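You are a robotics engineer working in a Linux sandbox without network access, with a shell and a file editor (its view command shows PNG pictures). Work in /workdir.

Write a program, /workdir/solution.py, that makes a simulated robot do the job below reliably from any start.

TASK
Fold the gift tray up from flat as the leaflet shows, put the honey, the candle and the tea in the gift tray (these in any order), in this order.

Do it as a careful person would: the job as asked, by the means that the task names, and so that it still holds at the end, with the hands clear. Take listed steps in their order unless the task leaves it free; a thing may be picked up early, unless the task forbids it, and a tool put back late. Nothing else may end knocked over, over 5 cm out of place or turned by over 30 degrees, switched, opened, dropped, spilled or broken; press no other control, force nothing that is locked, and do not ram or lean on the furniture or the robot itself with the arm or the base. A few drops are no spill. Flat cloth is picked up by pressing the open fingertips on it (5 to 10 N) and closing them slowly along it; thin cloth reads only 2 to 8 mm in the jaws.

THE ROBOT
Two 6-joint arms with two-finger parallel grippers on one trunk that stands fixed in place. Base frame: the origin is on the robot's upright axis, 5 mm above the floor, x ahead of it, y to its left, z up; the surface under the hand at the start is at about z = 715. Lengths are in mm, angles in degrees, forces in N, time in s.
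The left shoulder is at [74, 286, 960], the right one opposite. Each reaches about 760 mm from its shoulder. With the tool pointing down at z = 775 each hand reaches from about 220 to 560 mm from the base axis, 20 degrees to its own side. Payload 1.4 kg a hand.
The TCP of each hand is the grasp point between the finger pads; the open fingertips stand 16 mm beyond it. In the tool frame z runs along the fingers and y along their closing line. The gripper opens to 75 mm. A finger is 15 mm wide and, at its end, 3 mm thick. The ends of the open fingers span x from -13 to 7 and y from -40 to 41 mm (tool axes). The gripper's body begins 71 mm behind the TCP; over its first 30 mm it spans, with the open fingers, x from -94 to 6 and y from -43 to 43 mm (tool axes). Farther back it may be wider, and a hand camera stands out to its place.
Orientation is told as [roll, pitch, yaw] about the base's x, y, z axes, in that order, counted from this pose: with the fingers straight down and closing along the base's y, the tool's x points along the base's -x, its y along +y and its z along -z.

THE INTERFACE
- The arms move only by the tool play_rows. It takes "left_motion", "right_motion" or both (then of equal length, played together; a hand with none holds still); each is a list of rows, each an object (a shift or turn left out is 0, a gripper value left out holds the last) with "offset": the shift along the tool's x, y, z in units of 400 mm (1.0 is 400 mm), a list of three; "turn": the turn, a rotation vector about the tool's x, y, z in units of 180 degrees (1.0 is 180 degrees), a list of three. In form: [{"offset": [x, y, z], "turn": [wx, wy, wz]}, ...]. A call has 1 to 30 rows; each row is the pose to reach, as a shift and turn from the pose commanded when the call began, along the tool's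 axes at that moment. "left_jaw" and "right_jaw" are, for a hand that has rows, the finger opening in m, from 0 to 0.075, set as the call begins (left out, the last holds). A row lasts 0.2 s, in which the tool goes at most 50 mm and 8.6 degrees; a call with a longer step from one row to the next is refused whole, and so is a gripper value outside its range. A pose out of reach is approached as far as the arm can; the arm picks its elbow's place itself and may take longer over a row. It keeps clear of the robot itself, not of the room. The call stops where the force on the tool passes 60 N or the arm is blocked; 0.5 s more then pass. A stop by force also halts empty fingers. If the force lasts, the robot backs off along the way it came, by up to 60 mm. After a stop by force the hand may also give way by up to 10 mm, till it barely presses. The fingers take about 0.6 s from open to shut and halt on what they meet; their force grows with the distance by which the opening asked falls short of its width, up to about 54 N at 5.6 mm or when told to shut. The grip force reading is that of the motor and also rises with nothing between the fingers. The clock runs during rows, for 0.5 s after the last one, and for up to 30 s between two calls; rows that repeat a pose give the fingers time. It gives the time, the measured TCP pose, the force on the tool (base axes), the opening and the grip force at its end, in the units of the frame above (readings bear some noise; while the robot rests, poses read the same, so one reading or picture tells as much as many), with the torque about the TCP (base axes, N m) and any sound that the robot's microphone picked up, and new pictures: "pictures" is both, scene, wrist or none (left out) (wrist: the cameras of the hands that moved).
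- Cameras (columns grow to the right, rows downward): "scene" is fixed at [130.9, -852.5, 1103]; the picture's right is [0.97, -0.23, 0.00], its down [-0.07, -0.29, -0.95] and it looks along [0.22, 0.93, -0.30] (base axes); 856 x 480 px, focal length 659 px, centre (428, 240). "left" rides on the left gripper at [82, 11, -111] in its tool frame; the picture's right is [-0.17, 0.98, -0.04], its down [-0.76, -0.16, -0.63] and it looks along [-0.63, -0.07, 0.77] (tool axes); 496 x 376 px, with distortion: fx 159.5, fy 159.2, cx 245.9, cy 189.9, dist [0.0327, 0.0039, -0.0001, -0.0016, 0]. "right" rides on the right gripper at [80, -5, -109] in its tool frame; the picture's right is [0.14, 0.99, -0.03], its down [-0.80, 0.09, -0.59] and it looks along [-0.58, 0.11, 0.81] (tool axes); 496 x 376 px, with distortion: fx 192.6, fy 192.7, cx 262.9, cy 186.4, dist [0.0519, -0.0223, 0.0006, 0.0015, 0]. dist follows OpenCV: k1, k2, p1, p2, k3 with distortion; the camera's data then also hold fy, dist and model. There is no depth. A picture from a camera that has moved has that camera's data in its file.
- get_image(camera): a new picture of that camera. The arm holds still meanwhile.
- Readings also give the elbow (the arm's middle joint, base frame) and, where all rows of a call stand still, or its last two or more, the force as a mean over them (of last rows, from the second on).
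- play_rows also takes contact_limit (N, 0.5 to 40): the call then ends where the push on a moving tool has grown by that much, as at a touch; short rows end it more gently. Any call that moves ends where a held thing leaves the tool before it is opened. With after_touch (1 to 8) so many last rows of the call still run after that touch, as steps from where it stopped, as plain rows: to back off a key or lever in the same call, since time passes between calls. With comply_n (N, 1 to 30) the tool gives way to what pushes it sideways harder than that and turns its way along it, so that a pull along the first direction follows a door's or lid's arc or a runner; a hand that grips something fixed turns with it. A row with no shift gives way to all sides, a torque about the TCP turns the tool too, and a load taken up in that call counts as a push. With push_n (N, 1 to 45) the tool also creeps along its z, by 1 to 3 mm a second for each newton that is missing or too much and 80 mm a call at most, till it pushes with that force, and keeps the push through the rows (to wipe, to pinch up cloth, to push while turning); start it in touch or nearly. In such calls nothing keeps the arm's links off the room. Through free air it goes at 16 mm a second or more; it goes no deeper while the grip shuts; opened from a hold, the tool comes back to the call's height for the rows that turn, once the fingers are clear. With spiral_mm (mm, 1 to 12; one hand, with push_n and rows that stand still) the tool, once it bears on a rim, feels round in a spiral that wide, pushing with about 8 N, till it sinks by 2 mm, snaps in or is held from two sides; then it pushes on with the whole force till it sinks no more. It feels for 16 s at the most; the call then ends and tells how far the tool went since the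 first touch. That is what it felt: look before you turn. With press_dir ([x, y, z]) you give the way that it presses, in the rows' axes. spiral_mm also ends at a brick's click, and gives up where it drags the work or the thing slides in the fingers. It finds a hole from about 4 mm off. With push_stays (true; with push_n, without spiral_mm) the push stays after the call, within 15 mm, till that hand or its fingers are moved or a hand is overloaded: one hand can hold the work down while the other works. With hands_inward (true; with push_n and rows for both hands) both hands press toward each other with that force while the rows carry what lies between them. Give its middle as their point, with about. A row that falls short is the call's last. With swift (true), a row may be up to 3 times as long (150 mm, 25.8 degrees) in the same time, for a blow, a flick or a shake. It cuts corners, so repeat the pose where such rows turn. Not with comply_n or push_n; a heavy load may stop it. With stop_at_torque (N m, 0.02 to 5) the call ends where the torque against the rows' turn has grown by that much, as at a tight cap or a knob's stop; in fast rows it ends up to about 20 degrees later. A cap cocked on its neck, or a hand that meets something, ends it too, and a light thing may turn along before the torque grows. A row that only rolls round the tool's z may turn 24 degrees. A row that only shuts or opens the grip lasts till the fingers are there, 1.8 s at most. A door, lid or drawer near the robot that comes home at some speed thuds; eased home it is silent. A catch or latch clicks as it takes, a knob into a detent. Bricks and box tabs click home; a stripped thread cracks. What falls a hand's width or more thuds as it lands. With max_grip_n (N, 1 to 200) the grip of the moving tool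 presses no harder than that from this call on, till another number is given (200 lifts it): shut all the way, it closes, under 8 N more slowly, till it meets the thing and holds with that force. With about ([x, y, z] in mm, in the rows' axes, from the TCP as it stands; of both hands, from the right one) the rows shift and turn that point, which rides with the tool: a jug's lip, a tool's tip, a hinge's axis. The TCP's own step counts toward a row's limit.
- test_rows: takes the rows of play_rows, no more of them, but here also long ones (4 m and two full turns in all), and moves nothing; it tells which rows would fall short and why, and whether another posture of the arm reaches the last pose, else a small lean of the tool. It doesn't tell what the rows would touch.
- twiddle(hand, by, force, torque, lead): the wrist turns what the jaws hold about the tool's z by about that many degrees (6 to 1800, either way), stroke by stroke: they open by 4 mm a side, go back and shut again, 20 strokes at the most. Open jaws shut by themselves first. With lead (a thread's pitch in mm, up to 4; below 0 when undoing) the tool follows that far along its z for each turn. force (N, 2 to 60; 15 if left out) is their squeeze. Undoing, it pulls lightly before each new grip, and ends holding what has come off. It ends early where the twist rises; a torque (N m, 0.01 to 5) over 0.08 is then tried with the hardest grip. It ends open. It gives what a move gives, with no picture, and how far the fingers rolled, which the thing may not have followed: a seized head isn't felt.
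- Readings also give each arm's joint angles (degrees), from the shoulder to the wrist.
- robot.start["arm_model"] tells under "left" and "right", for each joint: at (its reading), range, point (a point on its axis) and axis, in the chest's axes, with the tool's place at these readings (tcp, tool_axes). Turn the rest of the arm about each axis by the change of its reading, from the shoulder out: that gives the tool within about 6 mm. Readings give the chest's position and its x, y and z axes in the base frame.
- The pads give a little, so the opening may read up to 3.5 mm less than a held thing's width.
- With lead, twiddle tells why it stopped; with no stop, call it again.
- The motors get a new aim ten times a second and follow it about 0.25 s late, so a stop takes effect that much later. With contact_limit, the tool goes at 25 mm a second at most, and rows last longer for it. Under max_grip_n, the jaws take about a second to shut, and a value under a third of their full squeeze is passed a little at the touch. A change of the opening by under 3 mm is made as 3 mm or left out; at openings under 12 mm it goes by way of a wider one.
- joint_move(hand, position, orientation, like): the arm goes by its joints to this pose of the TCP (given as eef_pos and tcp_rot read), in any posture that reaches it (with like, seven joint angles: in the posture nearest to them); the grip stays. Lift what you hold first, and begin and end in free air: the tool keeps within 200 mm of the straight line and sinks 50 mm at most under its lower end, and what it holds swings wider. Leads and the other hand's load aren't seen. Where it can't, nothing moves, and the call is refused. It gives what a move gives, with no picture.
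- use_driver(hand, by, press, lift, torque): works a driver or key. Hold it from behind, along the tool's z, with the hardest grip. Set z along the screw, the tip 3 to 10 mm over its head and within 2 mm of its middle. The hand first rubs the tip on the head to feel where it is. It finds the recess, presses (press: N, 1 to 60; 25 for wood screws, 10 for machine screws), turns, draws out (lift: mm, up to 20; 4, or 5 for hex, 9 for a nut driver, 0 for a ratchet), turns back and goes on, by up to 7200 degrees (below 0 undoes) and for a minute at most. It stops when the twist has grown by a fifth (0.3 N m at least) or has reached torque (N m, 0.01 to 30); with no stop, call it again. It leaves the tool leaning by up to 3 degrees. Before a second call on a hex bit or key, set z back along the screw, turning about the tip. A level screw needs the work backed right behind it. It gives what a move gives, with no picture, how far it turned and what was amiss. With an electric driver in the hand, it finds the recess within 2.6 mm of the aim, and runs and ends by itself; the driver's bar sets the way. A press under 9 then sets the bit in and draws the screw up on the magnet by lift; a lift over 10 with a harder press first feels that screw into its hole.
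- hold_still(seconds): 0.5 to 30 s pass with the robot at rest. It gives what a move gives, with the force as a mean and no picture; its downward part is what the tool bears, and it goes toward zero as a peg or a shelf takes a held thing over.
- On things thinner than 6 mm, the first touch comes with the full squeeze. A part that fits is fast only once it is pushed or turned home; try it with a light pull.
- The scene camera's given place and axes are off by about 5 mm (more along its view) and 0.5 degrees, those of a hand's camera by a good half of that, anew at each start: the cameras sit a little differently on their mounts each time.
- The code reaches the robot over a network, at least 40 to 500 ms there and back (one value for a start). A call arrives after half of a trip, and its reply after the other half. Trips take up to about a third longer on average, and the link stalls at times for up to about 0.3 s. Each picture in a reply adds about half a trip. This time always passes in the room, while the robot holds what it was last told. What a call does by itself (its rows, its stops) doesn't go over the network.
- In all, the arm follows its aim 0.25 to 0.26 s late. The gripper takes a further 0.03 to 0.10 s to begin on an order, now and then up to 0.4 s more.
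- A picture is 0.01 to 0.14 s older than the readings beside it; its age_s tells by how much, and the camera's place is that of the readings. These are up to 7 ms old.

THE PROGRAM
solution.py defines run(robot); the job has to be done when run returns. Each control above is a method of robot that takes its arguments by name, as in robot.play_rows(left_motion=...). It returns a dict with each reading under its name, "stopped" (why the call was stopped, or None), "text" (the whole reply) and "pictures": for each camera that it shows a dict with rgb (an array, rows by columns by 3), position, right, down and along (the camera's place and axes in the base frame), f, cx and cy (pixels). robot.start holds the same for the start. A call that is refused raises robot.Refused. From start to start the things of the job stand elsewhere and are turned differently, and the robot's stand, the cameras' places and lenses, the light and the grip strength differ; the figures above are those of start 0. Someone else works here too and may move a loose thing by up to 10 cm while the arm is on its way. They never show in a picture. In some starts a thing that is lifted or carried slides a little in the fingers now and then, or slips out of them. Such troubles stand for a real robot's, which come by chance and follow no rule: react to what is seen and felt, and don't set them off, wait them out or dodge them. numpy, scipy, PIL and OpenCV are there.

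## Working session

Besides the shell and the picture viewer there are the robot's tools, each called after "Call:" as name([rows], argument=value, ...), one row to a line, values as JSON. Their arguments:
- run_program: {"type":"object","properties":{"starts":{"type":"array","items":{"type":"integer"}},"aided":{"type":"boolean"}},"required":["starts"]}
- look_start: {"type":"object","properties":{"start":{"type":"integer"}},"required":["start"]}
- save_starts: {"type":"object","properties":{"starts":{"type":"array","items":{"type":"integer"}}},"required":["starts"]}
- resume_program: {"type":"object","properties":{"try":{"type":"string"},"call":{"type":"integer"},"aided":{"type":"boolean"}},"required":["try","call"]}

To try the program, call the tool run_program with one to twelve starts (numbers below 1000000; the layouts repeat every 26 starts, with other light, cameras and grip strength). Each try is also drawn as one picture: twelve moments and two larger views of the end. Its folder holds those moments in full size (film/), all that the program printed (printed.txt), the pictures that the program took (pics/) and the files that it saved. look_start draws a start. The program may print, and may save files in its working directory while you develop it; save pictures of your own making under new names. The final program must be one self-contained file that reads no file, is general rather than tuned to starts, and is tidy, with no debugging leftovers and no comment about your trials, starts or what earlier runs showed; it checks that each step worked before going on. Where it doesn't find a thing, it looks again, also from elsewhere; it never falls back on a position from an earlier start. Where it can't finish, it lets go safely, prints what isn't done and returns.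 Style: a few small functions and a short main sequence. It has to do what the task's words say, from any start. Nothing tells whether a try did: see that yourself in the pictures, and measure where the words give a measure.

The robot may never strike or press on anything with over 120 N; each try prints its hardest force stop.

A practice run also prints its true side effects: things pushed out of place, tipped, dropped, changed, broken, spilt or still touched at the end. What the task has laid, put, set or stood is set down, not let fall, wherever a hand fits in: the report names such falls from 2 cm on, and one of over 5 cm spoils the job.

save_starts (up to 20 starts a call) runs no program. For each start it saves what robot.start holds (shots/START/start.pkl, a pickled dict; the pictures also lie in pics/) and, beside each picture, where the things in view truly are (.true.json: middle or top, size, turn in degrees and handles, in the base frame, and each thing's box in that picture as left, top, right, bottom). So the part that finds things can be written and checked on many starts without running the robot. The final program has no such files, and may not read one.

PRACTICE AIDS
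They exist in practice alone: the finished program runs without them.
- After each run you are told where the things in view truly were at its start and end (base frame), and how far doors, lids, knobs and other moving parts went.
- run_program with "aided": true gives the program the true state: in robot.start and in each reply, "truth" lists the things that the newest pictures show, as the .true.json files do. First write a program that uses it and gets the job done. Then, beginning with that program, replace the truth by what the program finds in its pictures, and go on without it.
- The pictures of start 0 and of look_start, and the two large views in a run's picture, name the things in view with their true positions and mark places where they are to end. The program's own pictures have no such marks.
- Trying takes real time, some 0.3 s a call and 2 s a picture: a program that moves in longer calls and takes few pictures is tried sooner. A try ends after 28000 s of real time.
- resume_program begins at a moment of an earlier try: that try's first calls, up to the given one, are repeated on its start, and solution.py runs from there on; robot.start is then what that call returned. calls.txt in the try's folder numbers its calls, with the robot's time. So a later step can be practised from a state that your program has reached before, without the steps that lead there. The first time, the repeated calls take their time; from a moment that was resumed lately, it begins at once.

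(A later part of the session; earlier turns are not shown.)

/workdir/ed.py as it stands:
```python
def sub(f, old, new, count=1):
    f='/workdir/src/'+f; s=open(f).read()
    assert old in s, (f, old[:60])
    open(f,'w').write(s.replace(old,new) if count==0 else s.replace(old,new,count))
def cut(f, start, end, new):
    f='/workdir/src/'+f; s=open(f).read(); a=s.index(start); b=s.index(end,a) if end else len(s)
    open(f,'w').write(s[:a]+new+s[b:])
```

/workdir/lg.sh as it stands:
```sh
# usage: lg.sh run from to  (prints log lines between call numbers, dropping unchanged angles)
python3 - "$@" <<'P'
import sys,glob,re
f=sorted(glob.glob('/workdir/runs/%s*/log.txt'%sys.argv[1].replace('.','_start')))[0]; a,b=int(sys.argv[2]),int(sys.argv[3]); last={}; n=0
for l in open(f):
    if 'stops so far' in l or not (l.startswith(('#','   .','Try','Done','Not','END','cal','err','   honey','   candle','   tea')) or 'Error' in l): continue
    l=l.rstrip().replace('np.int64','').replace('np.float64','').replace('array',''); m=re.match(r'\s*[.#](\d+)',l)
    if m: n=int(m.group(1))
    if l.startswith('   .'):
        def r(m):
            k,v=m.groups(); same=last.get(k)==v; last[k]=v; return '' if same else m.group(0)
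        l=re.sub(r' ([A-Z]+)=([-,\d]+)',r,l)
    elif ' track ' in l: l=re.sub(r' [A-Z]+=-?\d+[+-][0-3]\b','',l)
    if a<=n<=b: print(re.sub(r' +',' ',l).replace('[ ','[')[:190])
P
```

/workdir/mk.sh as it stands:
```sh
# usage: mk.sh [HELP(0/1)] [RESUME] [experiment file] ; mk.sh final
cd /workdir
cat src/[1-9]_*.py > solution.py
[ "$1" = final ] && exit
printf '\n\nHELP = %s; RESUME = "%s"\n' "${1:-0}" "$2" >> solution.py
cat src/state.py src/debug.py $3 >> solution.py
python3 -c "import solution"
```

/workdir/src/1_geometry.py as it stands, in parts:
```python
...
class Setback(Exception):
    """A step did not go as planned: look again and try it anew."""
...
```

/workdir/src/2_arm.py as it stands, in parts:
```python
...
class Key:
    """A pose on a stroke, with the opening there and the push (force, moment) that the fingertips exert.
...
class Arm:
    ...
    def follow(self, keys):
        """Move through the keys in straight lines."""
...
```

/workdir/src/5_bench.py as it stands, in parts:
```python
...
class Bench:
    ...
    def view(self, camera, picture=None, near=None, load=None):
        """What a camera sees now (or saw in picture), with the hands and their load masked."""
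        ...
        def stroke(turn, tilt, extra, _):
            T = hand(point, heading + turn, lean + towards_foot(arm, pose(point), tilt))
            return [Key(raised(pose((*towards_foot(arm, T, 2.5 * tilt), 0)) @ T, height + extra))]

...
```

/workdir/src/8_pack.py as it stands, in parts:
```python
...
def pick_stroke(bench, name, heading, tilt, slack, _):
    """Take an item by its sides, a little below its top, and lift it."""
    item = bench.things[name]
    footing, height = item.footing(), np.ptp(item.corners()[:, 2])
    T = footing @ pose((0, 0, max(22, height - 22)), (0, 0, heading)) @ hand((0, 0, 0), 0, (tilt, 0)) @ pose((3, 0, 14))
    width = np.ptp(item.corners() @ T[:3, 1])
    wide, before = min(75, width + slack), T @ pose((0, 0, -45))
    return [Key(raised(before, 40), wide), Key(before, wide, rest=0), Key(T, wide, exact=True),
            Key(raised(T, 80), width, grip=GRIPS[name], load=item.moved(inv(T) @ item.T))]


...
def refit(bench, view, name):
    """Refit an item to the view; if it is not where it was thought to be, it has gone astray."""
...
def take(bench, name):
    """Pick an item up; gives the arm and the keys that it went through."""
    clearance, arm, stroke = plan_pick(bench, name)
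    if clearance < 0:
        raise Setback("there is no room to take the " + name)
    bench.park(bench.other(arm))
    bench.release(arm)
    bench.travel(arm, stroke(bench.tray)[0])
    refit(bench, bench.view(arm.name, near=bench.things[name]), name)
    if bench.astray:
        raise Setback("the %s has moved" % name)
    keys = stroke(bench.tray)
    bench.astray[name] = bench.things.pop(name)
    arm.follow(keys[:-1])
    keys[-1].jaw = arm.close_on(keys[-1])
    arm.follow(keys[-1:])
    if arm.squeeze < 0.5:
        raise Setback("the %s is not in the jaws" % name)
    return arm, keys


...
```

Call:
resume_program(try="091_start21", call=570, aided=true)

```text
start 21: the program ran to its end; ended at 1123 s after 79 calls; force stops 0; side effects: none; picture: runs/093_start21/film.png
truly, at the start (base frame, mm): gift tray middle [351.0, -26.0, 726.0], turned -39.0 degrees; honey middle [417.0, 338.0, 755.0], turned 107.0 degrees; gift tray inside top [353.0, -23.0, 727.0], turned -39.0 degrees; candle middle [385.0, -353.0, 757.0], turned 103.0 degrees; tea middle [630.0, -248.0, 760.0], turned -32.0 degrees; gift tray left back ear middle [309.0, 127.0, 726.0], turned to 0.0 degrees (shut 90.0, open 0.0); gift tray right front ear middle [393.0, -179.0, 726.0], turned to 0.0 degrees (shut 90.0, open 0.0); gift tray left outer wall middle [250.0, 57.0, 726.0], turned to 0.0 degrees (shut 90.0, open 0.0); gift tray left wall top middle [227.0, 75.0, 726.0], turned to 0.0 degrees (shut 90.0, open 0.0); gift tray back wall middle [410.0, 47.0, 726.0], turned to 0.0 degrees (shut 90.0, open 0.0); gift tray left inner wall middle [204.0, 94.0, 726.0], turned to 0.0 degrees (shut 90.0, open 0.0); gift tray right wall top middle [475.0, -127.0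, 726.0], turned to 0.0 degrees (shut 90.0, open 0.0); gift tray right outer wall middle [452.0, -108.0, 726.0], turned to 0.0 degrees (shut 90.0, open 0.0); gift tray right inner wall middle [497.0, -145.0, 726.0], turned to 0.0 degrees (shut 90.0, open 0.0); gift tray front wall middle [292.0, -98.0, 726.0], turned to 0.0 degrees (shut 90.0, open 0.0); gift tray left front ear middle [192.0, -15.0, 726.0], turned to 0.0 degrees (shut 90.0, open 0.0)
truly, at the end (base frame, mm): gift tray middle [393.0, 8.0, 726.0], turned -84.0 degrees; honey middle [359.0, 61.0, 758.0], turned 12.0 degrees; gift tray inside top [397.0, 8.0, 727.0], turned -84.0 degrees; candle middle [373.0, -53.0, 760.0], turned 131.0 degrees; tea middle [416.0, 4.0, 762.0], turned -53.0 degrees; gift tray left wall top middle [383.0, 107.0, 778.0], turned to 92.2 degrees (shut 90.0, open 0.0); gift tray right wall top middle [404.0, -92.0, 778.0], turned to 92.3 degrees (shut 90.0, open 0.0); gift tray left outer wall middle [382.0, 111.0, 752.0], turned to 89.5 degrees (shut 90.0, open 0.0); gift tray right front ear middle [367.0, -96.0, 751.0], turned to 89.6 degrees (shut 90.0, open 0.0); gift tray left inner wall middle [383.0, 104.0, 752.0], turned to 87.0 degrees (shut 90.0, open 0.0); gift tray right outer wall middle [405.0, -95.0, 752.0], turned to 89.5 degrees (shut 90.0, open 0.0); gift tray right inner wall middle [404.0, -88.0, 752.0], turned to 86.9 degrees (shut 90.0, open 0.0); gift tray front wall middle [327.0, 0.0, 752.0], turned to 89.4 degrees (shut 90.0, open 0.0); gift tray back wall middle [460.0, 15.0, 752.0], turned to 89.4 degrees (shut 90.0, open 0.0); leaflet middle [645.0, 95.0, 844.0], turned -85.0 degrees
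truly, parts that move: gift tray left back ear turns from 90 (shut) to 0 (open) degrees: 0 at the start, -51.8 to 151.1 on the way, 89.6 at the end; gift tray right front ear turns from 90 (shut) to 0 (open) degrees: 0 at the start, -53.1 to 155.4 on the way, 89.6 at the end; gift tray left outer wall turns from 90 (shut) to 0 (open) degrees: 0 at the start, 0 to 90.5 on the way, 89.5 at the end; gift tray left wall top turns from 90 (shut) to 0 (open) degrees: 0 at the start, 0 to 99.5 on the way, 92.2 at the end; gift tray back wall turns from 90 (shut) to 0 (open) degrees: 0 at the start, 0 to 152.8 on the way, 89.4 at the end; gift tray left inner wall turns from 90 (shut) to 0 (open) degrees: 0 at the start, 0 to 119.8 on the way, 87 at the end; gift tray right wall top turns from 90 (shut) to 0 (open) degrees: 0 at the start, 0 to 100 on the way, 92.3 at the end; gift tray right outer wall turns from 90 (shut) to 0 (open) degrees: 0 at the start, 0 to 90.5 on the way, 89.5 at the end
END calls 649 time 1122.7 cpu 8
```

```bash
cd /workdir && sh lg.sh 091.21 547 570 | cut -c1-130; sh lg.sh 093 0 999 | grep -v '^ \.' | cut -c1-150
```

```text
#547 refit True honey (359,61,12) d[1.5 0.2 2.3] size[0. 0. 2.8] r-1.1 yaw0 tilt0
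#547 t970 STEP pack
 .548 l [-61 351 198] err [-5 2 0] F [3 0 1] w 0.0 g 44.2 (393,8,6) H=-30,56,1,0 C=-43,-358,-2,0 T=211,-277,-1,0
 .549 r [-46 -358 112] err [-2 -1 -1] F [0 0 2] w 74.7 g 0.1 (393,8,6)
#550 refit True candle (385,-353,103) d[-3.2 -0.7 0.1] size[0. 0. -0.9] r0.0 yaw0 tilt0
 .551 r [-47 -357 111] err [-2 -1 -2] F [-2 2 0] w 74.7 g 0.0 (393,8,6)
 .552 r [-48 -357 26] err [-3 -1 -2] F [0 0 1] w 74.7 g 0.1 (393,8,6) C=-100,-428,-2,0
 .553 r [-47 -355 27] err [-2 1 -1] F [-3 1 1] w 74.7 g 0.0 (393,8,6)
 .554 r [-44 -356 28] err [1 0 0] F [-2 2 2] w 74.7 g 0.0 (393,8,6)
 .555 r [-44 -356 28] err [1 0 1] F [-2 2 2] w 71.8 g 0.0 (393,8,6)
 .556 r [-44 -356 28] err [1 0 1] F [-2 1 1] w 67.3 g 0.1 (393,8,6)
 .557 r [-44 -356 28] err [1 0 0] F [0 0 1] w 64.4 g 0.1 (393,8,6)
 .558 r [-44 -356 28] err [1 0 0] F [0 1 0] w 61.4 g 0.0 (393,8,6)
 .559 r [-44 -356 28] err [1 0 0] F [0 -1 0] w 57.4 g 0.0 (393,8,6)
 .560 r [-44 -356 28] err [1 0 0] F [-1 1 0] w 54.4 g 0.0 (393,8,6)
 .561 r [-44 -356 28] err [1 0 0] F [-1 1 0] w 51.4 g 0.1 (393,8,6)
 .562 r [-44 -356 28] err [1 0 0] F [0 0 1] w 48.5 g 0.1 (393,8,6)
 .563 r [-44 -356 28] err [1 0 0] F [-1 1 1] w 45.5 g 0.1 (393,8,6)
 .564 r [-44 -356 28] err [1 0 0] F [-1 0 1] w 42.5 g 0.2 (393,8,6)
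 .565 r [-44 -356 28] err [1 0 0] F [-1 0 0] w 38.5 g 0.0 (393,8,6)
 .566 r [-44 -356 28] err [1 0 0] F [-1 1 2] w 35.5 g 0.1 (393,8,6)
 .567 r [-44 -356 28] err [1 0 0] F [-1 0 0] w 32.6 g 0.0 (393,8,6)
 .568 r [-44 -356 28] err [1 0 0] F [-1 0 0] w 29.2 g 0.0 (393,8,6)
 .569 r [-44 -356 28] err [1 0 0] F [-1 0 1] w 25.5 g 0.2 (393,8,6)
 .570 r [-44 -356 28] err [1 0 0] F [-1 0 1] w 22.6 g 0.1 (393,8,6)
Trying again to put all three items in the tray: there is nothing between the fingers
#570 t1001 STEP pack
#570 t1001 STEP pack
#572 track (393,8,6) d[2. -0.5 2.1] -0.6 tilt0
#577 found candle (335,-428,110) d[-2.7 -0.2 2.1] size[0. 0. -0.9] r0.0 yaw0 tilt0 1.0
#579 refit True candle (335,-428,110) d[-3.2 -1.4 2.1] size[0. 0. -0.9] r0.0 yaw0 tilt0
#596 track (393,8,6) d[2.1 -1.6 1. ] -1.1 tilt0
#605 track (393,8,6) d[4.3 -2.7 1.8] -0.8 tilt0
#606 refit True honey (359,61,12) d[5.5 -0.6 2.3] size[0. 0. 2.8] r-1.1 yaw0 tilt0
#606 refit True candle (373,-53,131) d[2. -1.9 1. ] size[0. 0. -0.9] r0.0 yaw0 tilt0
#606 t1054 STEP pack
#608 refit True tea (630,-248,-32) d[-1.6 -4. 1.1] size[2.6 1.9 2.1] r0.0 yaw0 tilt0
#629 track (393,8,6) d[1.6 -0.7 3.1] 0.2 tilt0
#639 track (393,8,6) d[4.8 -2.1 3.9] -0.7 tilt0
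#640 refit True honey (359,61,12) d[9.1 8.6 2.3] size[0. 0. 2.8] r-1.1 yaw0 tilt0
#640 refit True candle (373,-53,131) d[3.1 -0.8 1. ] size[0. 0. -0.9] r0.0 yaw0 tilt0
#640 refit False tea (416,4,-53) d[2.5 6. 5.2] size[2.6 1.9 2.1] r0.0 yaw0 tilt0
#640 t1101 STEP pack
#643 track (393,8,6) d[-0.9 -2.3 2.9] -0.7 tilt0
#648 found tea (416,4,-53) d[13.4 0. 2. ] size[2.6 1.9 2.1] r0.0 yaw-30 tilt0 1.0
END calls 649 time 1122.7 cpu 8
```

```bash
cd /workdir && sed 's/  / /g' /tmp/c9all.txt | sed -E 's/\[[^]]*\] //g' | cut -c1-200
```

```text
0 (276,-35,5) g>(381,-15,0) g>(381,-15,11) g>(381,25,0) 38s
1 (331,6,-36) g>(376,6,0) PICK candle 0.3 (270, 15, 34) PUT candle 0.3 16s
2 (343,-14,-1) g>(388,-14,-1) 13s
3 (402,82,0) g>(372,82,-12) g>(387,42,0) 28s
4 (386,106,-13) g>(386,66,-1) 10s
5 (424,81,-8) g>(394,41,-2) 12s
6 (446,70,0) g>(416,50,0) g>(416,50,11) g>(401,30,0) 21s
7 (457,69,5) g>(412,89,5) PUT tea 0.3 12s
8 (349,48,15) g>(364,68,3) lbee:0.3 17s
9 (353,17,-8) g>(383,17,-2) 12s
10 (332,169,28) g>(377,129,-1) fwc:0.3 g>(377,49,-1) 23s
11 (396,-99,-6) g>(381,-19,0) g>(381,21,0) 18s
12 (411,-2,23) g>(381,58,0) g>(381,58,11) g>(381,18,0) 16s
13 (333,-120,-14) g>(378,-60,-2) 11s
14 (387,-151,-4) rbee:0.4 g>(387,-31,1) 14s
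15 (394,14,-36) g>(379,34,0) loe:0.4 10s
16 (337,-103,5) g>(382,-23,0) rbee:0.4 11s
17 (377,188,36) g>(362,168,12) g>(392,108,0) PUT tea 0.1 12s
18 (455,-126,-32) g>(455,-126,-14) g>(440,-86,-20) lbee:0.3 rbee:0.3 g>(395,-126,-2) 20s
19 (295,69,35) g>(340,69,0) g>(355,29,-18) g>(340,69,0) g>(370,129,17) loe:0.3 g>(385,169,17) g>(385,149,0) PUT tea 0.2 PICK honey 0.1 (60, 15, 34) 81s
20 (374,-103,-9) g>(389,-23,2) 10s
21 (351,-26,50) g>(381,-6,2) 11s
22 (429,-24,45) g>(384,-4,-2) rbee:0.4 10s
23 (418,-181,40) g>(388,-141,-1) g>(388,-21,-1) 10s
24 (474,-68,5) g>(429,-48,0) 12s
25 (416,-82,-6) g>(386,-42,0) rbee:0.4 9s
```

```bash
cd /workdir && python3 - <<'E'
from ed import *
sub('8_pack.py','''    refit(bench, bench.view(arm.name, near=bench.things[name]), name)
    if bench.astray:
        raise Setback("the %s has moved" % name)
    keys = stroke(bench.tray)
    bench.astray[name] = bench.things.pop(name)
    arm.follow(keys[:-1])
''','''    for stage in (slice(0, 2), slice(1, 3)):
        refit(bench, bench.view(arm.name, near=bench.things[name]), name)
        if bench.astray:
            raise Setback("the %s has moved" % name)
        keys = stroke(bench.tray)
        arm.follow(keys[stage])
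    bench.astray[name] = bench.things.pop(name)
''')
sub('8_pack.py','Key(before, wide, rest=0), Key(T','Key(before, wide), Key(T')
E
sh mk.sh 0
```

```text
(no output)
```

Call:
run_program(starts=[18,19,22,23,24,25], aided=true)

```text
start 18: the program ran to its end; ended at 1391 s after 658 calls; force stops 0; side effects: gift tea broken; picture: runs/094_start18/film.png
truly, at the start (base frame, mm): gift tray middle [455.0, -126.0, 722.0], turned -123.0 degrees; honey middle [360.0, 30.0, 750.0], turned -93.0 degrees; gift tray inside top [458.0, -128.0, 724.0], turned -123.0 degrees; candle middle [347.0, -490.0, 754.0], turned 158.0 degrees; tea middle [337.0, -407.0, 760.0], turned 174.0 degrees; gift tray front wall middle [376.0, -75.0, 722.0], turned to 0.0 degrees (shut 90.0, open 0.0); gift tray left front ear middle [448.0, 33.0, 722.0], turned to 0.0 degrees (shut 90.0, open 0.0); gift tray right front ear middle [307.0, -185.0, 722.0], turned to 0.0 degrees (shut 90.0, open 0.0); gift tray left outer wall middle [525.0, -16.0, 722.0], turned to 0.0 degrees (shut 90.0, open 0.0); gift tray left wall top middle [541.0, 9.0, 722.0], turned to 0.0 degrees (shut 90.0, open 0.0); gift tray right outer wall middle [384.0, -235.0, 722.0], turned to 0.0 degrees (shut 90.0, open 0.0); gift tray left inner wall middle [557.0, 33.0, 722.0], turned to 0.0 degrees (shut 90.0, open 0.0); gift tray right wall top middle [368.0, -260.0, 722.0], turned to 0.0 degrees (shut 90.0, open 0.0); gift tray right inner wall middle [352.0, -285.0, 722.0], turned to 0.0 degrees (shut 90.0, open 0.0); gift tray back wall middle [533.0, -176.0, 722.0], turned to 0.0 degrees (shut 90.0, open 0.0); gift tray left back ear middle [602.0, -67.0, 722.0], turned to 0.0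 degrees (shut 90.0, open 0.0)
truly, at the end (base frame, mm): gift tray middle [399.0, -110.0, 722.0], turned -85.0 degrees; honey middle [368.0, -53.0, 752.0], turned 130.0 degrees; gift tray inside top [403.0, -110.0, 724.0], turned -85.0 degrees; candle middle [380.0, -172.0, 757.0], turned 129.0 degrees; tea middle [422.0, -109.0, 762.0], turned 125.0 degrees; gift tray right wall top middle [408.0, -210.0, 775.0], turned to 92.4 degrees (shut 90.0, open 0.0); gift tray right outer wall middle [408.0, -214.0, 749.0], turned to 89.5 degrees (shut 90.0, open 0.0); gift tray right inner wall middle [408.0, -206.0, 749.0], turned to 86.8 degrees (shut 90.0, open 0.0); gift tray front wall middle [333.0, -116.0, 749.0], turned to 89.7 degrees (shut 90.0, open 0.0); gift tray back wall middle [466.0, -105.0, 749.0], turned to 89.4 degrees (shut 90.0, open 0.0); gift tray left wall top middle [391.0, -11.0, 775.0], turned to 88.4 degrees (shut 90.0, open 0.0); gift tray left inner wall middle [391.0, -14.0, 749.0], turned to 90.8 degrees (shut 90.0, open 0.0); gift tray left outer wall middle [390.0, -7.0, 749.0], turned to 89.5 degrees (shut 90.0, open 0.0)
truly, parts that move: gift tray front wall turns from 90 (shut) to 0 (open) degrees: 0 at the start, 0 to 158.4 on the way, 89.7 at the end; gift tray left front ear turns from 90 (shut) to 0 (open) degrees: 0 at the start, -70.4 to 152.5 on the way, 89.6 at the end; gift tray right front ear turns from 90 (shut) to 0 (open) degrees: 0 at the start, -70.4 to 154.2 on the way, 89.6 at the end; gift tray left outer wall turns from 90 (shut) to 0 (open) degrees: 0 at the start, 0 to 90.5 on the way, 89.5 at the end; gift tray left wall top turns from 90 (shut) to 0 (open) degrees: 0 at the start, 0 to 99.7 on the way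, 88.4 at the end; gift tray right outer wall turns from 90 (shut) to 0 (open) degrees: 0 at the start, 0 to 90.6 on the way, 89.5 at the end; gift tray left inner wall turns from 90 (shut) to 0 (open) degrees: 0 at the start, -0.5 to 120.6 on the way, 90.8 at the end; gift tray right wall top turns from 90 (shut) to 0 (open) degrees: 0 at the start, 0 to 100.4 on the way, 92.4 at the end
Done: the tray is folded and the honey, the candle and the tea stand in it.
END calls 658 time 1390.9 cpu 107

start 19: the program ran to its end; ended at 1181 s after 633 calls; force stops 0; side effects: none; picture: runs/094_start19/film.png
truly, at the start (base frame, mm): gift tray middle [295.0, 69.0, 715.0], turned -55.0 degrees; honey middle [145.0, 478.0, 742.0], turned 63.0 degrees; gift tray inside top [298.0, 71.0, 717.0], turned -55.0 degrees; candle middle [441.0, -131.0, 747.0], turned -107.0 degrees; tea middle [390.0, -208.0, 754.0], turned -89.0 degrees; leaflet middle [506.0, 347.0, 834.0], turned -48.0 degrees; gift tray left back ear middle [294.0, 227.0, 715.0], turned to 0.0 degrees (shut 90.0, open 0.0); gift tray right front ear middle [295.0, -90.0, 715.0], turned to 0.0 degrees (shut 90.0, open 0.0); gift tray front wall middle [219.0, 15.0, 715.0], turned to 0.0 degrees (shut 90.0, open 0.0); gift tray right outer wall middle [370.0, -37.0, 715.0], turned to 0.0 degrees (shut 90.0, open 0.0); gift tray right wall top middle [387.0, -62.0, 715.0], turned to 0.0 degrees (shut 90.0, open 0.0); gift tray right inner wall middle [404.0, -85.0, 715.0], turned to 0.0 degrees (shut 90.0, open 0.0); gift tray left wall top middle [202.0, 199.0, 715.0], turned to 0.0 degrees (shut 90.0, open 0.0); gift tray left outer wall middle [219.0, 175.0, 715.0], turned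 to 0.0 degrees (shut 90.0, open 0.0); gift tray left inner wall middle [185.0, 223.0, 715.0], turned to 0.0 degrees (shut 90.0, open 0.0); gift tray back wall middle [371.0, 123.0, 715.0], turned to 0.0 degrees (shut 90.0, open 0.0)
truly, at the end (base frame, mm): gift tray middle [386.0, 30.0, 715.0], turned -86.0 degrees; honey middle [145.0, 478.0, 742.0], turned 63.0 degrees; gift tray inside top [390.0, 30.0, 717.0], turned -86.0 degrees; candle middle [356.0, 82.0, 750.0], turned 113.0 degrees; tea middle [360.0, -28.0, 757.0], turned 109.0 degrees; leaflet middle [506.0, 347.0, 834.0], turned -48.0 degrees; gift tray left wall top middle [379.0, 130.0, 768.0], turned to 89.8 degrees (shut 90.0, open 0.0); gift tray left outer wall middle [379.0, 134.0, 742.0], turned to 89.5 degrees (shut 90.0, open 0.0); gift tray left inner wall middle [380.0, 126.0, 742.0], turned to 89.4 degrees (shut 90.0, open 0.0); gift tray right wall top middle [393.0, -70.0, 768.0], turned to 93.5 degrees (shut 90.0, open 0.0); gift tray right outer wall middle [393.0, -73.0, 742.0], turned to 89.5 degrees (shut 90.0, open 0.0); gift tray right inner wall middle [393.0, -66.0, 742.0], turned to 85.7 degrees (shut 90.0, open 0.0); gift tray front wall middle [320.0, 26.0, 742.0], turned to 89.9 degrees (shut 90.0, open 0.0); gift tray back wall middle [453.0, 35.0, 742.0], turned to 89.4 degrees (shut 90.0, open 0.0)
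truly, parts that move: gift tray left back ear turns from 90 (shut) to 0 (open) degrees: 0 at the start, -49.9 to 143.8 on the way, 89.6 at the end; gift tray right front ear turns from 90 (shut) to 0 (open) degrees: 0 at the start, -69.4 to 154.8 on the way, 89.6 at the end; gift tray front wall turns from 90 (shut) to 0 (open) degrees: 0 at the start, 0 to 158.1 on the way, 89.9 at the end; gift tray right outer wall turns from 90 (shut) to 0 (open) degrees: 0 at the start, 0 to 90.5 on the way, 89.5 at the end; gift tray right wall top turns from 90 (shut) to 0 (open) degrees: 0 at the start, 0 to 99.8 on the way, 93.5 at the end; gift tray right inner wall turns from 90 (shut) to 0 (open) degrees: 0 at the start, -0.6 to 116.9 on the way, 85.7 at the end; gift tray left wall top turns from 90 (shut) to 0 (open) degrees: 0 at the start, 0 to 99.6 on the way, 89.8 at the end; gift tray left outer wall turns from 90 (shut) to 0 (open) degrees: 0 at the start, 0 to 90.6 on the way, 89.5 at the end
Trying again to put all three items in the tray: there is no room to take the candle
Trying again to put all three items in the tray: there is no room to take the candle
Trying again to put all three items in the tray: there is no room to take the candle
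Trying again to put all three items in the tray: there is no room to take the candle
Trying again to put all three items in the tray: there is no room to take the candle
Trying again to put all three items in the tray: there is no room to take the candle
Not done: could not put all three items in the tray; the steps after it are left undone.
END calls 633 time 1181.3 cpu 135

start 22: the program ran to its end; ended at 1278 s after 662 calls; force stops 1, the hardest at 60 N; side effects: none; picture: runs/094_start22/film.png
truly, at the start (base frame, mm): gift tray middle [429.0, -24.0, 718.0], turned 136.0 degrees; honey middle [355.0, 344.0, 745.0], turned 150.0 degrees; gift tray inside top [426.0, -27.0, 720.0], turned 136.0 degrees; candle middle [641.0, -230.0, 751.0], turned -44.0 degrees; tea middle [522.0, -316.0, 757.0], turned -163.0 degrees; gift tray right front ear middle [401.0, 132.0, 718.0], turned to 0.0 degrees (shut 90.0, open 0.0); gift tray right wall top middle [315.0, 88.0, 718.0], turned to 0.0 degrees (shut 90.0, open 0.0); gift tray right outer wall middle [336.0, 67.0, 718.0], turned to 0.0 degrees (shut 90.0, open 0.0); gift tray right inner wall middle [294.0, 109.0, 718.0], turned to 0.0 degrees (shut 90.0, open 0.0); gift tray front wall middle [494.0, 43.0, 718.0], turned to 0.0 degrees (shut 90.0, open 0.0); gift tray right back ear middle [272.0, 1.0, 718.0], turned to 0.0 degrees (shut 90.0, open 0.0); gift tray back wall middle [364.0, -90.0, 718.0], turned to 0.0 degrees (shut 90.0, open 0.0); gift tray left front ear middle [586.0, -49.0, 718.0], turned to 0.0 degrees (shut 90.0, open 0.0); leaflet middle [694.0, 55.0, 837.0], turned -81.0 degrees; gift tray left outer wall middle [522.0, -115.0, 718.0], turned to 0.0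 degrees (shut 90.0, open 0.0); gift tray left wall top middle [543.0, -136.0, 718.0], turned to 0.0 degrees (shut 90.0, open 0.0)
truly, at the end (base frame, mm): gift tray middle [374.0, 12.0, 718.0], turned 95.0 degrees; honey middle [351.0, -48.0, 748.0], turned 32.0 degrees; gift tray inside top [370.0, 12.0, 720.0], turned 95.0 degrees; candle middle [335.0, 68.0, 754.0], turned 129.0 degrees; tea middle [396.0, 11.0, 760.0], turned 125.0 degrees; gift tray right wall top middle [366.0, 112.0, 771.0], turned to 92.1 degrees (shut 90.0, open 0.0); gift tray right outer wall middle [366.0, 115.0, 745.0], turned to 89.5 degrees (shut 90.0, open 0.0); gift tray left wall top middle [382.0, -88.0, 771.0], turned to 91.3 degrees (shut 90.0, open 0.0); gift tray right inner wall middle [367.0, 108.0, 745.0], turned to 87.1 degrees (shut 90.0, open 0.0); gift tray left outer wall middle [383.0, -91.0, 745.0], turned to 89.5 degrees (shut 90.0, open 0.0); gift tray left inner wall middle [382.0, -84.0, 745.0], turned to 87.9 degrees (shut 90.0, open 0.0); gift tray back wall middle [308.0, 7.0, 745.0], turned to 89.4 degrees (shut 90.0, open 0.0); gift tray front wall middle [441.0, 18.0, 745.0], turned to 89.4 degrees (shut 90.0, open 0.0)
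truly, parts that move: gift tray right front ear turns from 90 (shut) to 0 (open) degrees: 0 at the start, -48.6 to 149.6 on the way, 89.6 at the end; gift tray right wall top turns from 90 (shut) to 0 (open) degrees: 0 at the start, 0 to 100.1 on the way, 92.1 at the end; gift tray right outer wall turns from 90 (shut) to 0 (open) degrees: 0 at the start, 0 to 90.5 on the way, 89.5 at the end; gift tray right inner wall turns from 90 (shut) to 0 (open) degrees: 0 at the start, -1.1 to 120.5 on the way, 87.1 at the end; gift tray front wall turns from 90 (shut) to 0 (open) degrees: 0 at the start, 0 to 151.8 on the way, 89.4 at the end; gift tray right back ear turns from 90 (shut) to 0 (open) degrees: 0 at the start, -64.5 to 153.4 on the way, 89.6 at the end; gift tray back wall turns from 90 (shut) to 0 (open) degrees: 0 at the start, 0 to 156.6 on the way, 89.4 at the end; gift tray left front ear turns from 90 (shut) to 0 (open) degrees: 0 at the start, -48.6 to 149 on the way, 89.6 at the end
Trying again to fold the back wall: stopped in row 16 (left hand): the force on the tool passed its limit at 60 N (the readings are from after the sto
Done: the tray is folded and the honey, the candle and the tea stand in it.
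END calls 662 time 1277.9 cpu 95

start 23: the program ran to its end; ended at 1439 s after 746 calls; force stops 0; side effects: none; picture: runs/094_start23/film.png
truly, at the start (base frame, mm): gift tray middle [418.0, -181.0, 728.0], turned 130.0 degrees; honey middle [537.0, 47.0, 755.0], turned -29.0 degrees; gift tray inside top [415.0, -184.0, 729.0], turned 130.0 degrees; candle middle [271.0, -395.0, 764.0], turned 133.0 degrees; tea middle [454.0, -455.0, 766.0], turned 142.0 degrees; gift tray right inner wall middle [296.0, -37.0, 728.0], turned to 0.0 degrees (shut 90.0, open 0.0); gift tray right wall top middle [315.0, -60.0, 728.0], turned to 0.0 degrees (shut 90.0, open 0.0); gift tray right outer wall middle [334.0, -82.0, 728.0], turned to 0.0 degrees (shut 90.0, open 0.0); gift tray right front ear middle [404.0, -23.0, 728.0], turned to 0.0 degrees (shut 90.0, open 0.0); gift tray right back ear middle [264.0, -142.0, 728.0], turned to 0.0 degrees (shut 90.0, open 0.0); gift tray back wall middle [347.0, -242.0, 728.0], turned to 0.0 degrees (shut 90.0, open 0.0); gift tray front wall middle [489.0, -121.0, 728.0], turned to 0.0 degrees (shut 90.0, open 0.0); gift tray left back ear middle [432.0, -340.0, 728.0], turned to 0.0 degrees (shut 90.0, open 0.0); gift tray left outer wall middle [502.0, -280.0, 728.0], turned to 0.0 degrees (shut 90.0, open 0.0); gift tray left wall top middle [522.0, -303.0, 728.0], turned to 0.0 degrees (shut 90.0, open 0.0); gift tray left inner wall middle [541.0, -326.0, 728.0], turned to 0.0 degrees (shut 90.0, open 0.0)
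truly, at the end (base frame, mm): gift tray middle [389.0, -18.0, 728.0], turned 86.0 degrees; honey middle [404.0, -12.0, 758.0], turned -122.0 degrees; gift tray inside top [385.0, -18.0, 729.0], turned 86.0 degrees; candle middle [367.0, 37.0, 767.0], turned 13.0 degrees; tea middle [359.0, -70.0, 769.0], turned -139.0 degrees; gift tray left wall top middle [382.0, -118.0, 781.0], turned to 89.5 degrees (shut 90.0, open 0.0); gift tray left back ear middle [346.0, -115.0, 753.0], turned to 89.6 degrees (shut 90.0, open 0.0); gift tray left outer wall middle [382.0, -121.0, 754.0], turned to 89.5 degrees (shut 90.0, open 0.0); gift tray right wall top middle [396.0, 82.0, 781.0], turned to 88.1 degrees (shut 90.0, open 0.0); gift tray left inner wall middle [383.0, -114.0, 755.0], turned to 89.7 degrees (shut 90.0, open 0.0); gift tray right outer wall middle [397.0, 85.0, 754.0], turned to 89.5 degrees (shut 90.0, open 0.0); gift tray right inner wall middle [396.0, 78.0, 755.0], turned to 91.1 degrees (shut 90.0, open 0.0); gift tray back wall middle [323.0, -13.0, 754.0], turned to 90.1 degrees (shut 90.0, open 0.0); gift tray front wall middle [456.0, -23.0, 754.0], turned to 89.4 degrees (shut 90.0, open 0.0)
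truly, parts that move: gift tray right inner wall turns from 90 (shut) to 0 (open) degrees: 0 at the start, 0 to 116.2 on the way, 91.1 at the end; gift tray right wall top turns from 90 (shut) to 0 (open) degrees: 0 at the start, 0 to 99.2 on the way, 88.1 at the end; gift tray right outer wall turns from 90 (shut) to 0 (open) degrees: 0 at the start, 0 to 90.7 on the way, 89.5 at the end; gift tray right front ear turns from 90 (shut) to 0 (open) degrees: 0 at the start, -16.3 to 150.2 on the way, 89.6 at the end; gift tray right back ear turns from 90 (shut) to 0 (open) degrees: 0 at the start, -65.8 to 155.2 on the way, 89.6 at the end; gift tray back wall turns from 90 (shut) to 0 (open) degrees: 0 at the start, 0 to 156.7 on the way, 90.1 at the end; gift tray front wall turns from 90 (shut) to 0 (open) degrees: 0 at the start, 0 to 142 on the way, 89.4 at the end; gift tray left back ear turns from 90 (shut) to 0 (open) degrees: 0 at the start, -65.8 to 154.4 on the way, 89.6 at the end
Trying again to put all three items in the tray: stopped in row 8 (right hand): the held thing left the tool; the commanded pose is now the measured o
Done: the tray is folded and the honey, the candle and the tea stand in it.
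END calls 746 time 1438.8 cpu 112

start 24: the program ran to its end; ended at 1318 s after 689 calls; force stops 1, the hardest at 60 N; side effects: none; picture: runs/094_start24/film.png
truly, at the start (base frame, mm): gift tray middle [474.0, -68.0, 731.0], turned -85.0 degrees; honey middle [364.0, 234.0, 761.0], turned -4.0 degrees; gift tray inside top [478.0, -67.0, 732.0], turned -85.0 degrees; candle middle [730.0, -282.0, 764.0], turned 67.0 degrees; tea middle [376.0, -318.0, 769.0], turned -57.0 degrees; gift tray left front ear middle [371.0, 53.0, 731.0], turned to 0.0 degrees (shut 90.0, open 0.0); gift tray left wall top middle [460.0, 91.0, 731.0], turned to 0.0 degrees (shut 90.0, open 0.0); gift tray left inner wall middle [457.0, 121.0, 731.0], turned to 0.0 degrees (shut 90.0, open 0.0); gift tray left outer wall middle [463.0, 62.0, 731.0], turned to 0.0 degrees (shut 90.0, open 0.0); gift tray front wall middle [381.0, -76.0, 731.0], turned to 0.0 degrees (shut 90.0, open 0.0); gift tray right front ear middle [394.0, -205.0, 731.0], turned to 0.0 degrees (shut 90.0, open 0.0); gift tray left back ear middle [554.0, 69.0, 731.0], turned to 0.0 degrees (shut 90.0, open 0.0); gift tray right inner wall middle [491.0, -256.0, 731.0], turned to 0.0 degrees (shut 90.0, open 0.0); gift tray right wall top middle [489.0, -227.0, 731.0], turned to 0.0 degrees (shut 90.0, open 0.0); gift tray right outer wall middle [486.0, -197.0, 731.0], turned to 0.0 degrees (shut 90.0, open 0.0); gift tray back wall middle [567.0, -59.0, 731.0], turned to 0.0 degrees (shut 90.0, open 0.0)
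truly, at the end (base frame, mm): gift tray middle [403.0, -25.0, 731.0], turned -85.0 degrees; honey middle [370.0, 32.0, 764.0], turned -64.0 degrees; gift tray inside top [407.0, -24.0, 732.0], turned -85.0 degrees; candle middle [730.0, -282.0, 764.0], turned 67.0 degrees; tea middle [379.0, -84.0, 772.0], turned -71.0 degrees; gift tray right wall top middle [411.0, -125.0, 784.0], turned to 92.5 degrees (shut 90.0, open 0.0); gift tray right outer wall middle [411.0, -128.0, 757.0], turned to 89.5 degrees (shut 90.0, open 0.0); gift tray right inner wall middle [411.0, -121.0, 757.0], turned to 86.8 degrees (shut 90.0, open 0.0); gift tray left wall top middle [394.0, 75.0, 784.0], turned to 89.4 degrees (shut 90.0, open 0.0); gift tray left outer wall middle [394.0, 79.0, 757.0], turned to 89.5 degrees (shut 90.0, open 0.0); gift tray left inner wall middle [395.0, 71.0, 758.0], turned to 89.9 degrees (shut 90.0, open 0.0); gift tray front wall middle [336.0, -30.0, 757.0], turned to 89.4 degrees (shut 90.0, open 0.0); gift tray back wall middle [469.0, -19.0, 757.0], turned to 90.2 degrees (shut 90.0, open 0.0)
truly, parts that move: gift tray left front ear turns from 90 (shut) to 0 (open) degrees: 0 at the start, -55.4 to 155.2 on the way, 89.6 at the end; gift tray left wall top turns from 90 (shut) to 0 (open) degrees: 0 at the start, 0 to 100.4 on the way, 89.4 at the end; gift tray left inner wall turns from 90 (shut) to 0 (open) degrees: 0 at the start, -0.6 to 120.7 on the way, 89.9 at the end; gift tray left outer wall turns from 90 (shut) to 0 (open) degrees: 0 at the start, 0 to 90.5 on the way, 89.5 at the end; gift tray front wall turns from 90 (shut) to 0 (open) degrees: 0 at the start, 0 to 153.8 on the way, 89.4 at the end; gift tray right front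 ear turns from 90 (shut) to 0 (open) degrees: 0 at the start, -55.4 to 154.3 on the way, 89.6 at the end; gift tray left back ear turns from 90 (shut) to 0 (open) degrees: 0 at the start, -55.6 to 150.8 on the way, 89.6 at the end; gift tray right inner wall turns from 90 (shut) to 0 (open) degrees: 0 at the start, -0.1 to 120.5 on the way, 86.8 at the end
Trying again to put all three items in the tray: the honey has moved
Trying again to put all three items in the tray: the honey has moved
Trying again to put all three items in the tray: the honey has moved
Trying again to put all three items in the tray: the honey has moved
Trying again to put all three items in the tray: the honey has moved
Trying again to put all three items in the tray: the honey has moved
Not done: could not put all three items in the tray; the steps after it are left undone.
END calls 689 time 1318.2 cpu 110

start 25: the program ran to its end; ended at 1299 s after 670 calls; force stops 0; side effects: none; picture: runs/094_start25/film.png
truly, at the start (base frame, mm): gift tray middle [416.0, -82.0, 717.0], turned -97.0 degrees; honey middle [543.0, 363.0, 746.0], turned 72.0 degrees; gift tray inside top [420.0, -82.0, 718.0], turned -97.0 degrees; candle middle [591.0, -423.0, 749.0], turned -9.0 degrees; tea middle [265.0, -357.0, 752.0], turned -104.0 degrees; gift tray right front ear middle [309.0, -199.0, 717.0], turned to 0.0 degrees (shut 90.0, open 0.0); gift tray left front ear middle [340.0, 58.0, 717.0], turned to 0.0 degrees (shut 90.0, open 0.0); gift tray right inner wall middle [393.0, -269.0, 717.0], turned to 0.0 degrees (shut 90.0, open 0.0); gift tray right wall top middle [396.0, -240.0, 717.0], turned to 0.0 degrees (shut 90.0, open 0.0); gift tray right outer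 wall middle [400.0, -211.0, 717.0], turned to 0.0 degrees (shut 90.0, open 0.0); gift tray front wall middle [323.0, -70.0, 717.0], turned to 0.0 degrees (shut 90.0, open 0.0); gift tray left outer wall middle [431.0, 47.0, 717.0], turned to 0.0 degrees (shut 90.0, open 0.0); gift tray left wall top middle [435.0, 77.0, 717.0], turned to 0.0 degrees (shut 90.0, open 0.0); gift tray left inner wall middle [438.0, 106.0, 717.0], turned to 0.0 degrees (shut 90.0, open 0.0); gift tray right back ear middle [491.0, -221.0, 717.0], turned to 0.0 degrees (shut 90.0, open 0.0); gift tray back wall middle [508.0, -93.0, 717.0], turned to 0.0 degrees (shut 90.0, open 0.0)
truly, at the end (base frame, mm): gift tray middle [367.0, -46.0, 717.0], turned -87.0 degrees; honey middle [341.0, 5.0, 749.0], turned 128.0 degrees; gift tray inside top [371.0, -46.0, 718.0], turned -87.0 degrees; candle middle [344.0, -100.0, 752.0], turned 73.0 degrees; tea middle [390.0, -46.0, 755.0], turned 137.0 degrees; gift tray right wall top middle [371.0, -146.0, 770.0], turned to 92.3 degrees (shut 90.0, open 0.0); gift tray right front ear middle [334.0, -148.0, 742.0], turned to 89.6 degrees (shut 90.0, open 0.0); gift tray right outer wall middle [372.0, -150.0, 743.0], turned to 89.5 degrees (shut 90.0, open 0.0); gift tray right inner wall middle [371.0, -142.0, 743.0], turned to 86.9 degrees (shut 90.0, open 0.0); gift tray left wall top middle [362.0, 54.0, 770.0], turned to 92.1 degrees (shut 90.0, open 0.0); gift tray front wall middle [300.0, -49.0, 743.0], turned to 89.4 degrees (shut 90.0, open 0.0); gift tray left front ear middle [325.0, 52.0, 742.0], turned to 89.6 degrees (shut 90.0, open 0.0); gift tray left outer wall middle [362.0, 57.0, 743.0], turned to 89.5 degrees (shut 90.0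, open 0.0); gift tray left inner wall middle [362.0, 50.0, 743.0], turned to 87.1 degrees (shut 90.0, open 0.0); gift tray back wall middle [433.0, -43.0, 743.0], turned to 89.4 degrees (shut 90.0, open 0.0); leaflet middle [673.0, -133.0, 835.0], turned -96.0 degrees
truly, parts that move: gift tray right front ear turns from 90 (shut) to 0 (open) degrees: 0 at the start, -62.9 to 152.2 on the way, 89.6 at the end; gift tray left front ear turns from 90 (shut) to 0 (open) degrees: 0 at the start, -62.9 to 150.4 on the way, 89.6 at the end; gift tray right inner wall turns from 90 (shut) to 0 (open) degrees: 0 at the start, -0.2 to 111.4 on the way, 86.9 at the end; gift tray right wall top turns from 90 (shut) to 0 (open) degrees: 0 at the start, 0 to 99.9 on the way, 92.3 at the end; gift tray right outer wall turns from 90 (shut) to 0 (open) degrees: 0 at the start, 0 to 90.5 on the way, 89.5 at the end; gift tray front wall turns from 90 (shut) to 0 (open) degrees: 0 at the start, 0 to 156.1 on the way, 89.4 at the end; gift tray left outer wall turns from 90 (shut) to 0 (open) degrees: 0 at the start, 0 to 90.5 on the way, 89.5 at the end; gift tray left wall top turns from 90 (shut) to 0 (open) degrees: 0 at the start, 0 to 99.4 on the way, 92.1 at the end
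Trying again to put all three items in the tray: the honey has moved
Trying again to put all three items in the tray: the honey has moved
Trying again to put all three items in the tray: the honey has moved
Trying again to put all three items in the tray: the honey has moved
Trying again to put all three items in the tray: the honey has moved
Trying again to put all three items in the tray: the tea has moved
Done: the tray is folded and the honey, the candle and the tea stand in it.
END calls 670 time 1298.7 cpu 112
```

```bash
cd /workdir && for s in 18 19 22 23 24 25; do echo "== $s"; sh lg.sh 094.$s 0 999 | grep -E "refit|found|^ (honey|candle|tea)" | sed 's/ tilt0//; s/size.*yaw/yaw/' | cut -c1-80 | awk 'NR<=3 || /False|found/'; done; grep "STEP pack" runs/094_start18/log.txt
```

```text
== 18
 honey (360,30,-93) d[-0.2 -2.5 0.2] yaw0
 candle (347,-490,158) d[3.7 -2.2 0.1] yaw0
 tea (337,-407,174) d[3. -3.2 0.1] yaw1
== 19
 honey (145,478,63) d[294.1 -610.1 3.3] yaw0
 candle (441,-131,-107) d[-283.7 602.3 -0.8] yaw0
 tea (390,-208,-89) d[-0.1 -3.1 -1.8] yaw-1
== 22
 honey (355,344,150) d[281.8 -575.8 4.8] yaw0
 candle (641,-230,-44) d[-280.3 565.3 -1.2] yaw0
 tea (522,-316,-163) d[-3.8 -1. 0.4] yaw-3
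== 23
 honey (537,47,-29) d[-7.8 0.8 2.5] yaw0
 candle (271,-395,133) d[4. -3.2 -2.5] yaw0
 tea (454,-455,142) d[7.9 -0.4 -0.4] yaw1
#674 found candle (265,-392,144) d[4. -3.2 0.9] yaw0 1.0
== 24
 honey (364,234,-4) d[359.7 -525.2 1.3] yaw0
 candle (730,-282,67) d[-354.5 518.6 -2.1] yaw0
 tea (376,-318,-57) d[-8.3 3.3 0.2] yaw-1
#537 refit False honey (364,234,-4) d[359.7 -525.2 1.3] yaw0
#544 found honey (364,234,-4) d[359.5 -525. 4.8] yaw0 1.0
#546 refit False honey (364,234,-4) d[359.5 -525. 4.8] yaw0
#553 found honey (364,234,-4) d[360.4 -525.1 4.8] yaw0 1.0
#555 refit False honey (364,234,-4) d[360.4 -525.1 4.8] yaw0
#562 found honey (364,234,-4) d[362.3 -523.6 4.7] yaw0 1.0
#564 refit False honey (364,234,-4) d[362.3 -523.6 4.7] yaw0
#571 found honey (364,234,-4) d[359.1 -525. 4.9] yaw0 1.0
#643 refit False honey (370,32,-64) d[353.1 -323. 1.9] yaw0
#650 found honey (370,32,-64) d[353.9 -323.1 1.6] yaw0 1.0
#652 refit False honey (370,32,-64) d[353.9 -323.1 1.6] yaw0
#659 found honey (370,32,-64) d[354.6 -322.3 1.9] yaw0 1.0
#661 refit False honey (370,32,-64) d[354.6 -322.3 1.9] yaw0
#668 found honey (370,32,-64) d[355.8 -321.7 2. ] yaw0 1.0
#670 refit False honey (370,32,-64) d[355.8 -321.7 2. ] yaw0
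#677 found honey (370,32,-64) d[356.6 -321.2 2. ] yaw0 1.0
#679 refit False honey (370,32,-64) d[356.6 -321.2 2. ] yaw0
#686 found honey (370,32,-64) d[351.5 -324.9 1.9] yaw0 1.0
#688 refit False honey (370,32,-64) d[351.5 -324.9 1.9] yaw0
== 25
 honey (543,363,72) d[21.3 3.3 0.1] yaw0
 candle (591,-423,-9) d[-10.9 -6.5 -1.1] yaw0
 tea (265,-357,-104) d[-8.7 6. 1.2] yaw-2
#503 refit False honey (543,363,72) d[17.8 -11.4 0.1] yaw0
#510 found honey (543,363,72) d[13.4 -4.9 2.2] yaw0 1.0
#515 refit False honey (543,363,72) d[17.4 -13.9 2.2] yaw0
#522 found honey (543,363,72) d[12.8 -5.2 2.9] yaw0 1.0
#527 refit False honey (543,363,72) d[16.9 -14.3 2.9] yaw0
#534 found honey (543,363,72) d[13.4 -5.3 2.1] yaw0 1.0
#539 refit False honey (543,363,72) d[17.7 -14.1 2.1] yaw0
#546 found honey (543,363,72) d[13. -5.2 2.6] yaw0 1.0
#551 refit False honey (543,363,72) d[16.3 -12.2 2.6] yaw0
#558 found honey (543,363,72) d[13.1 -5.3 2.4] yaw0 1.0
#630 refit False tea (260,-445,-102) d[-3.6 90.3 1.2] yaw-4
#637 found tea (260,-445,-102) d[-12.5 6.7 3.4] yaw-1 1.0
#551 t1200 STEP pack
#586 t1264 STEP pack
#622 t1327 STEP pack
```

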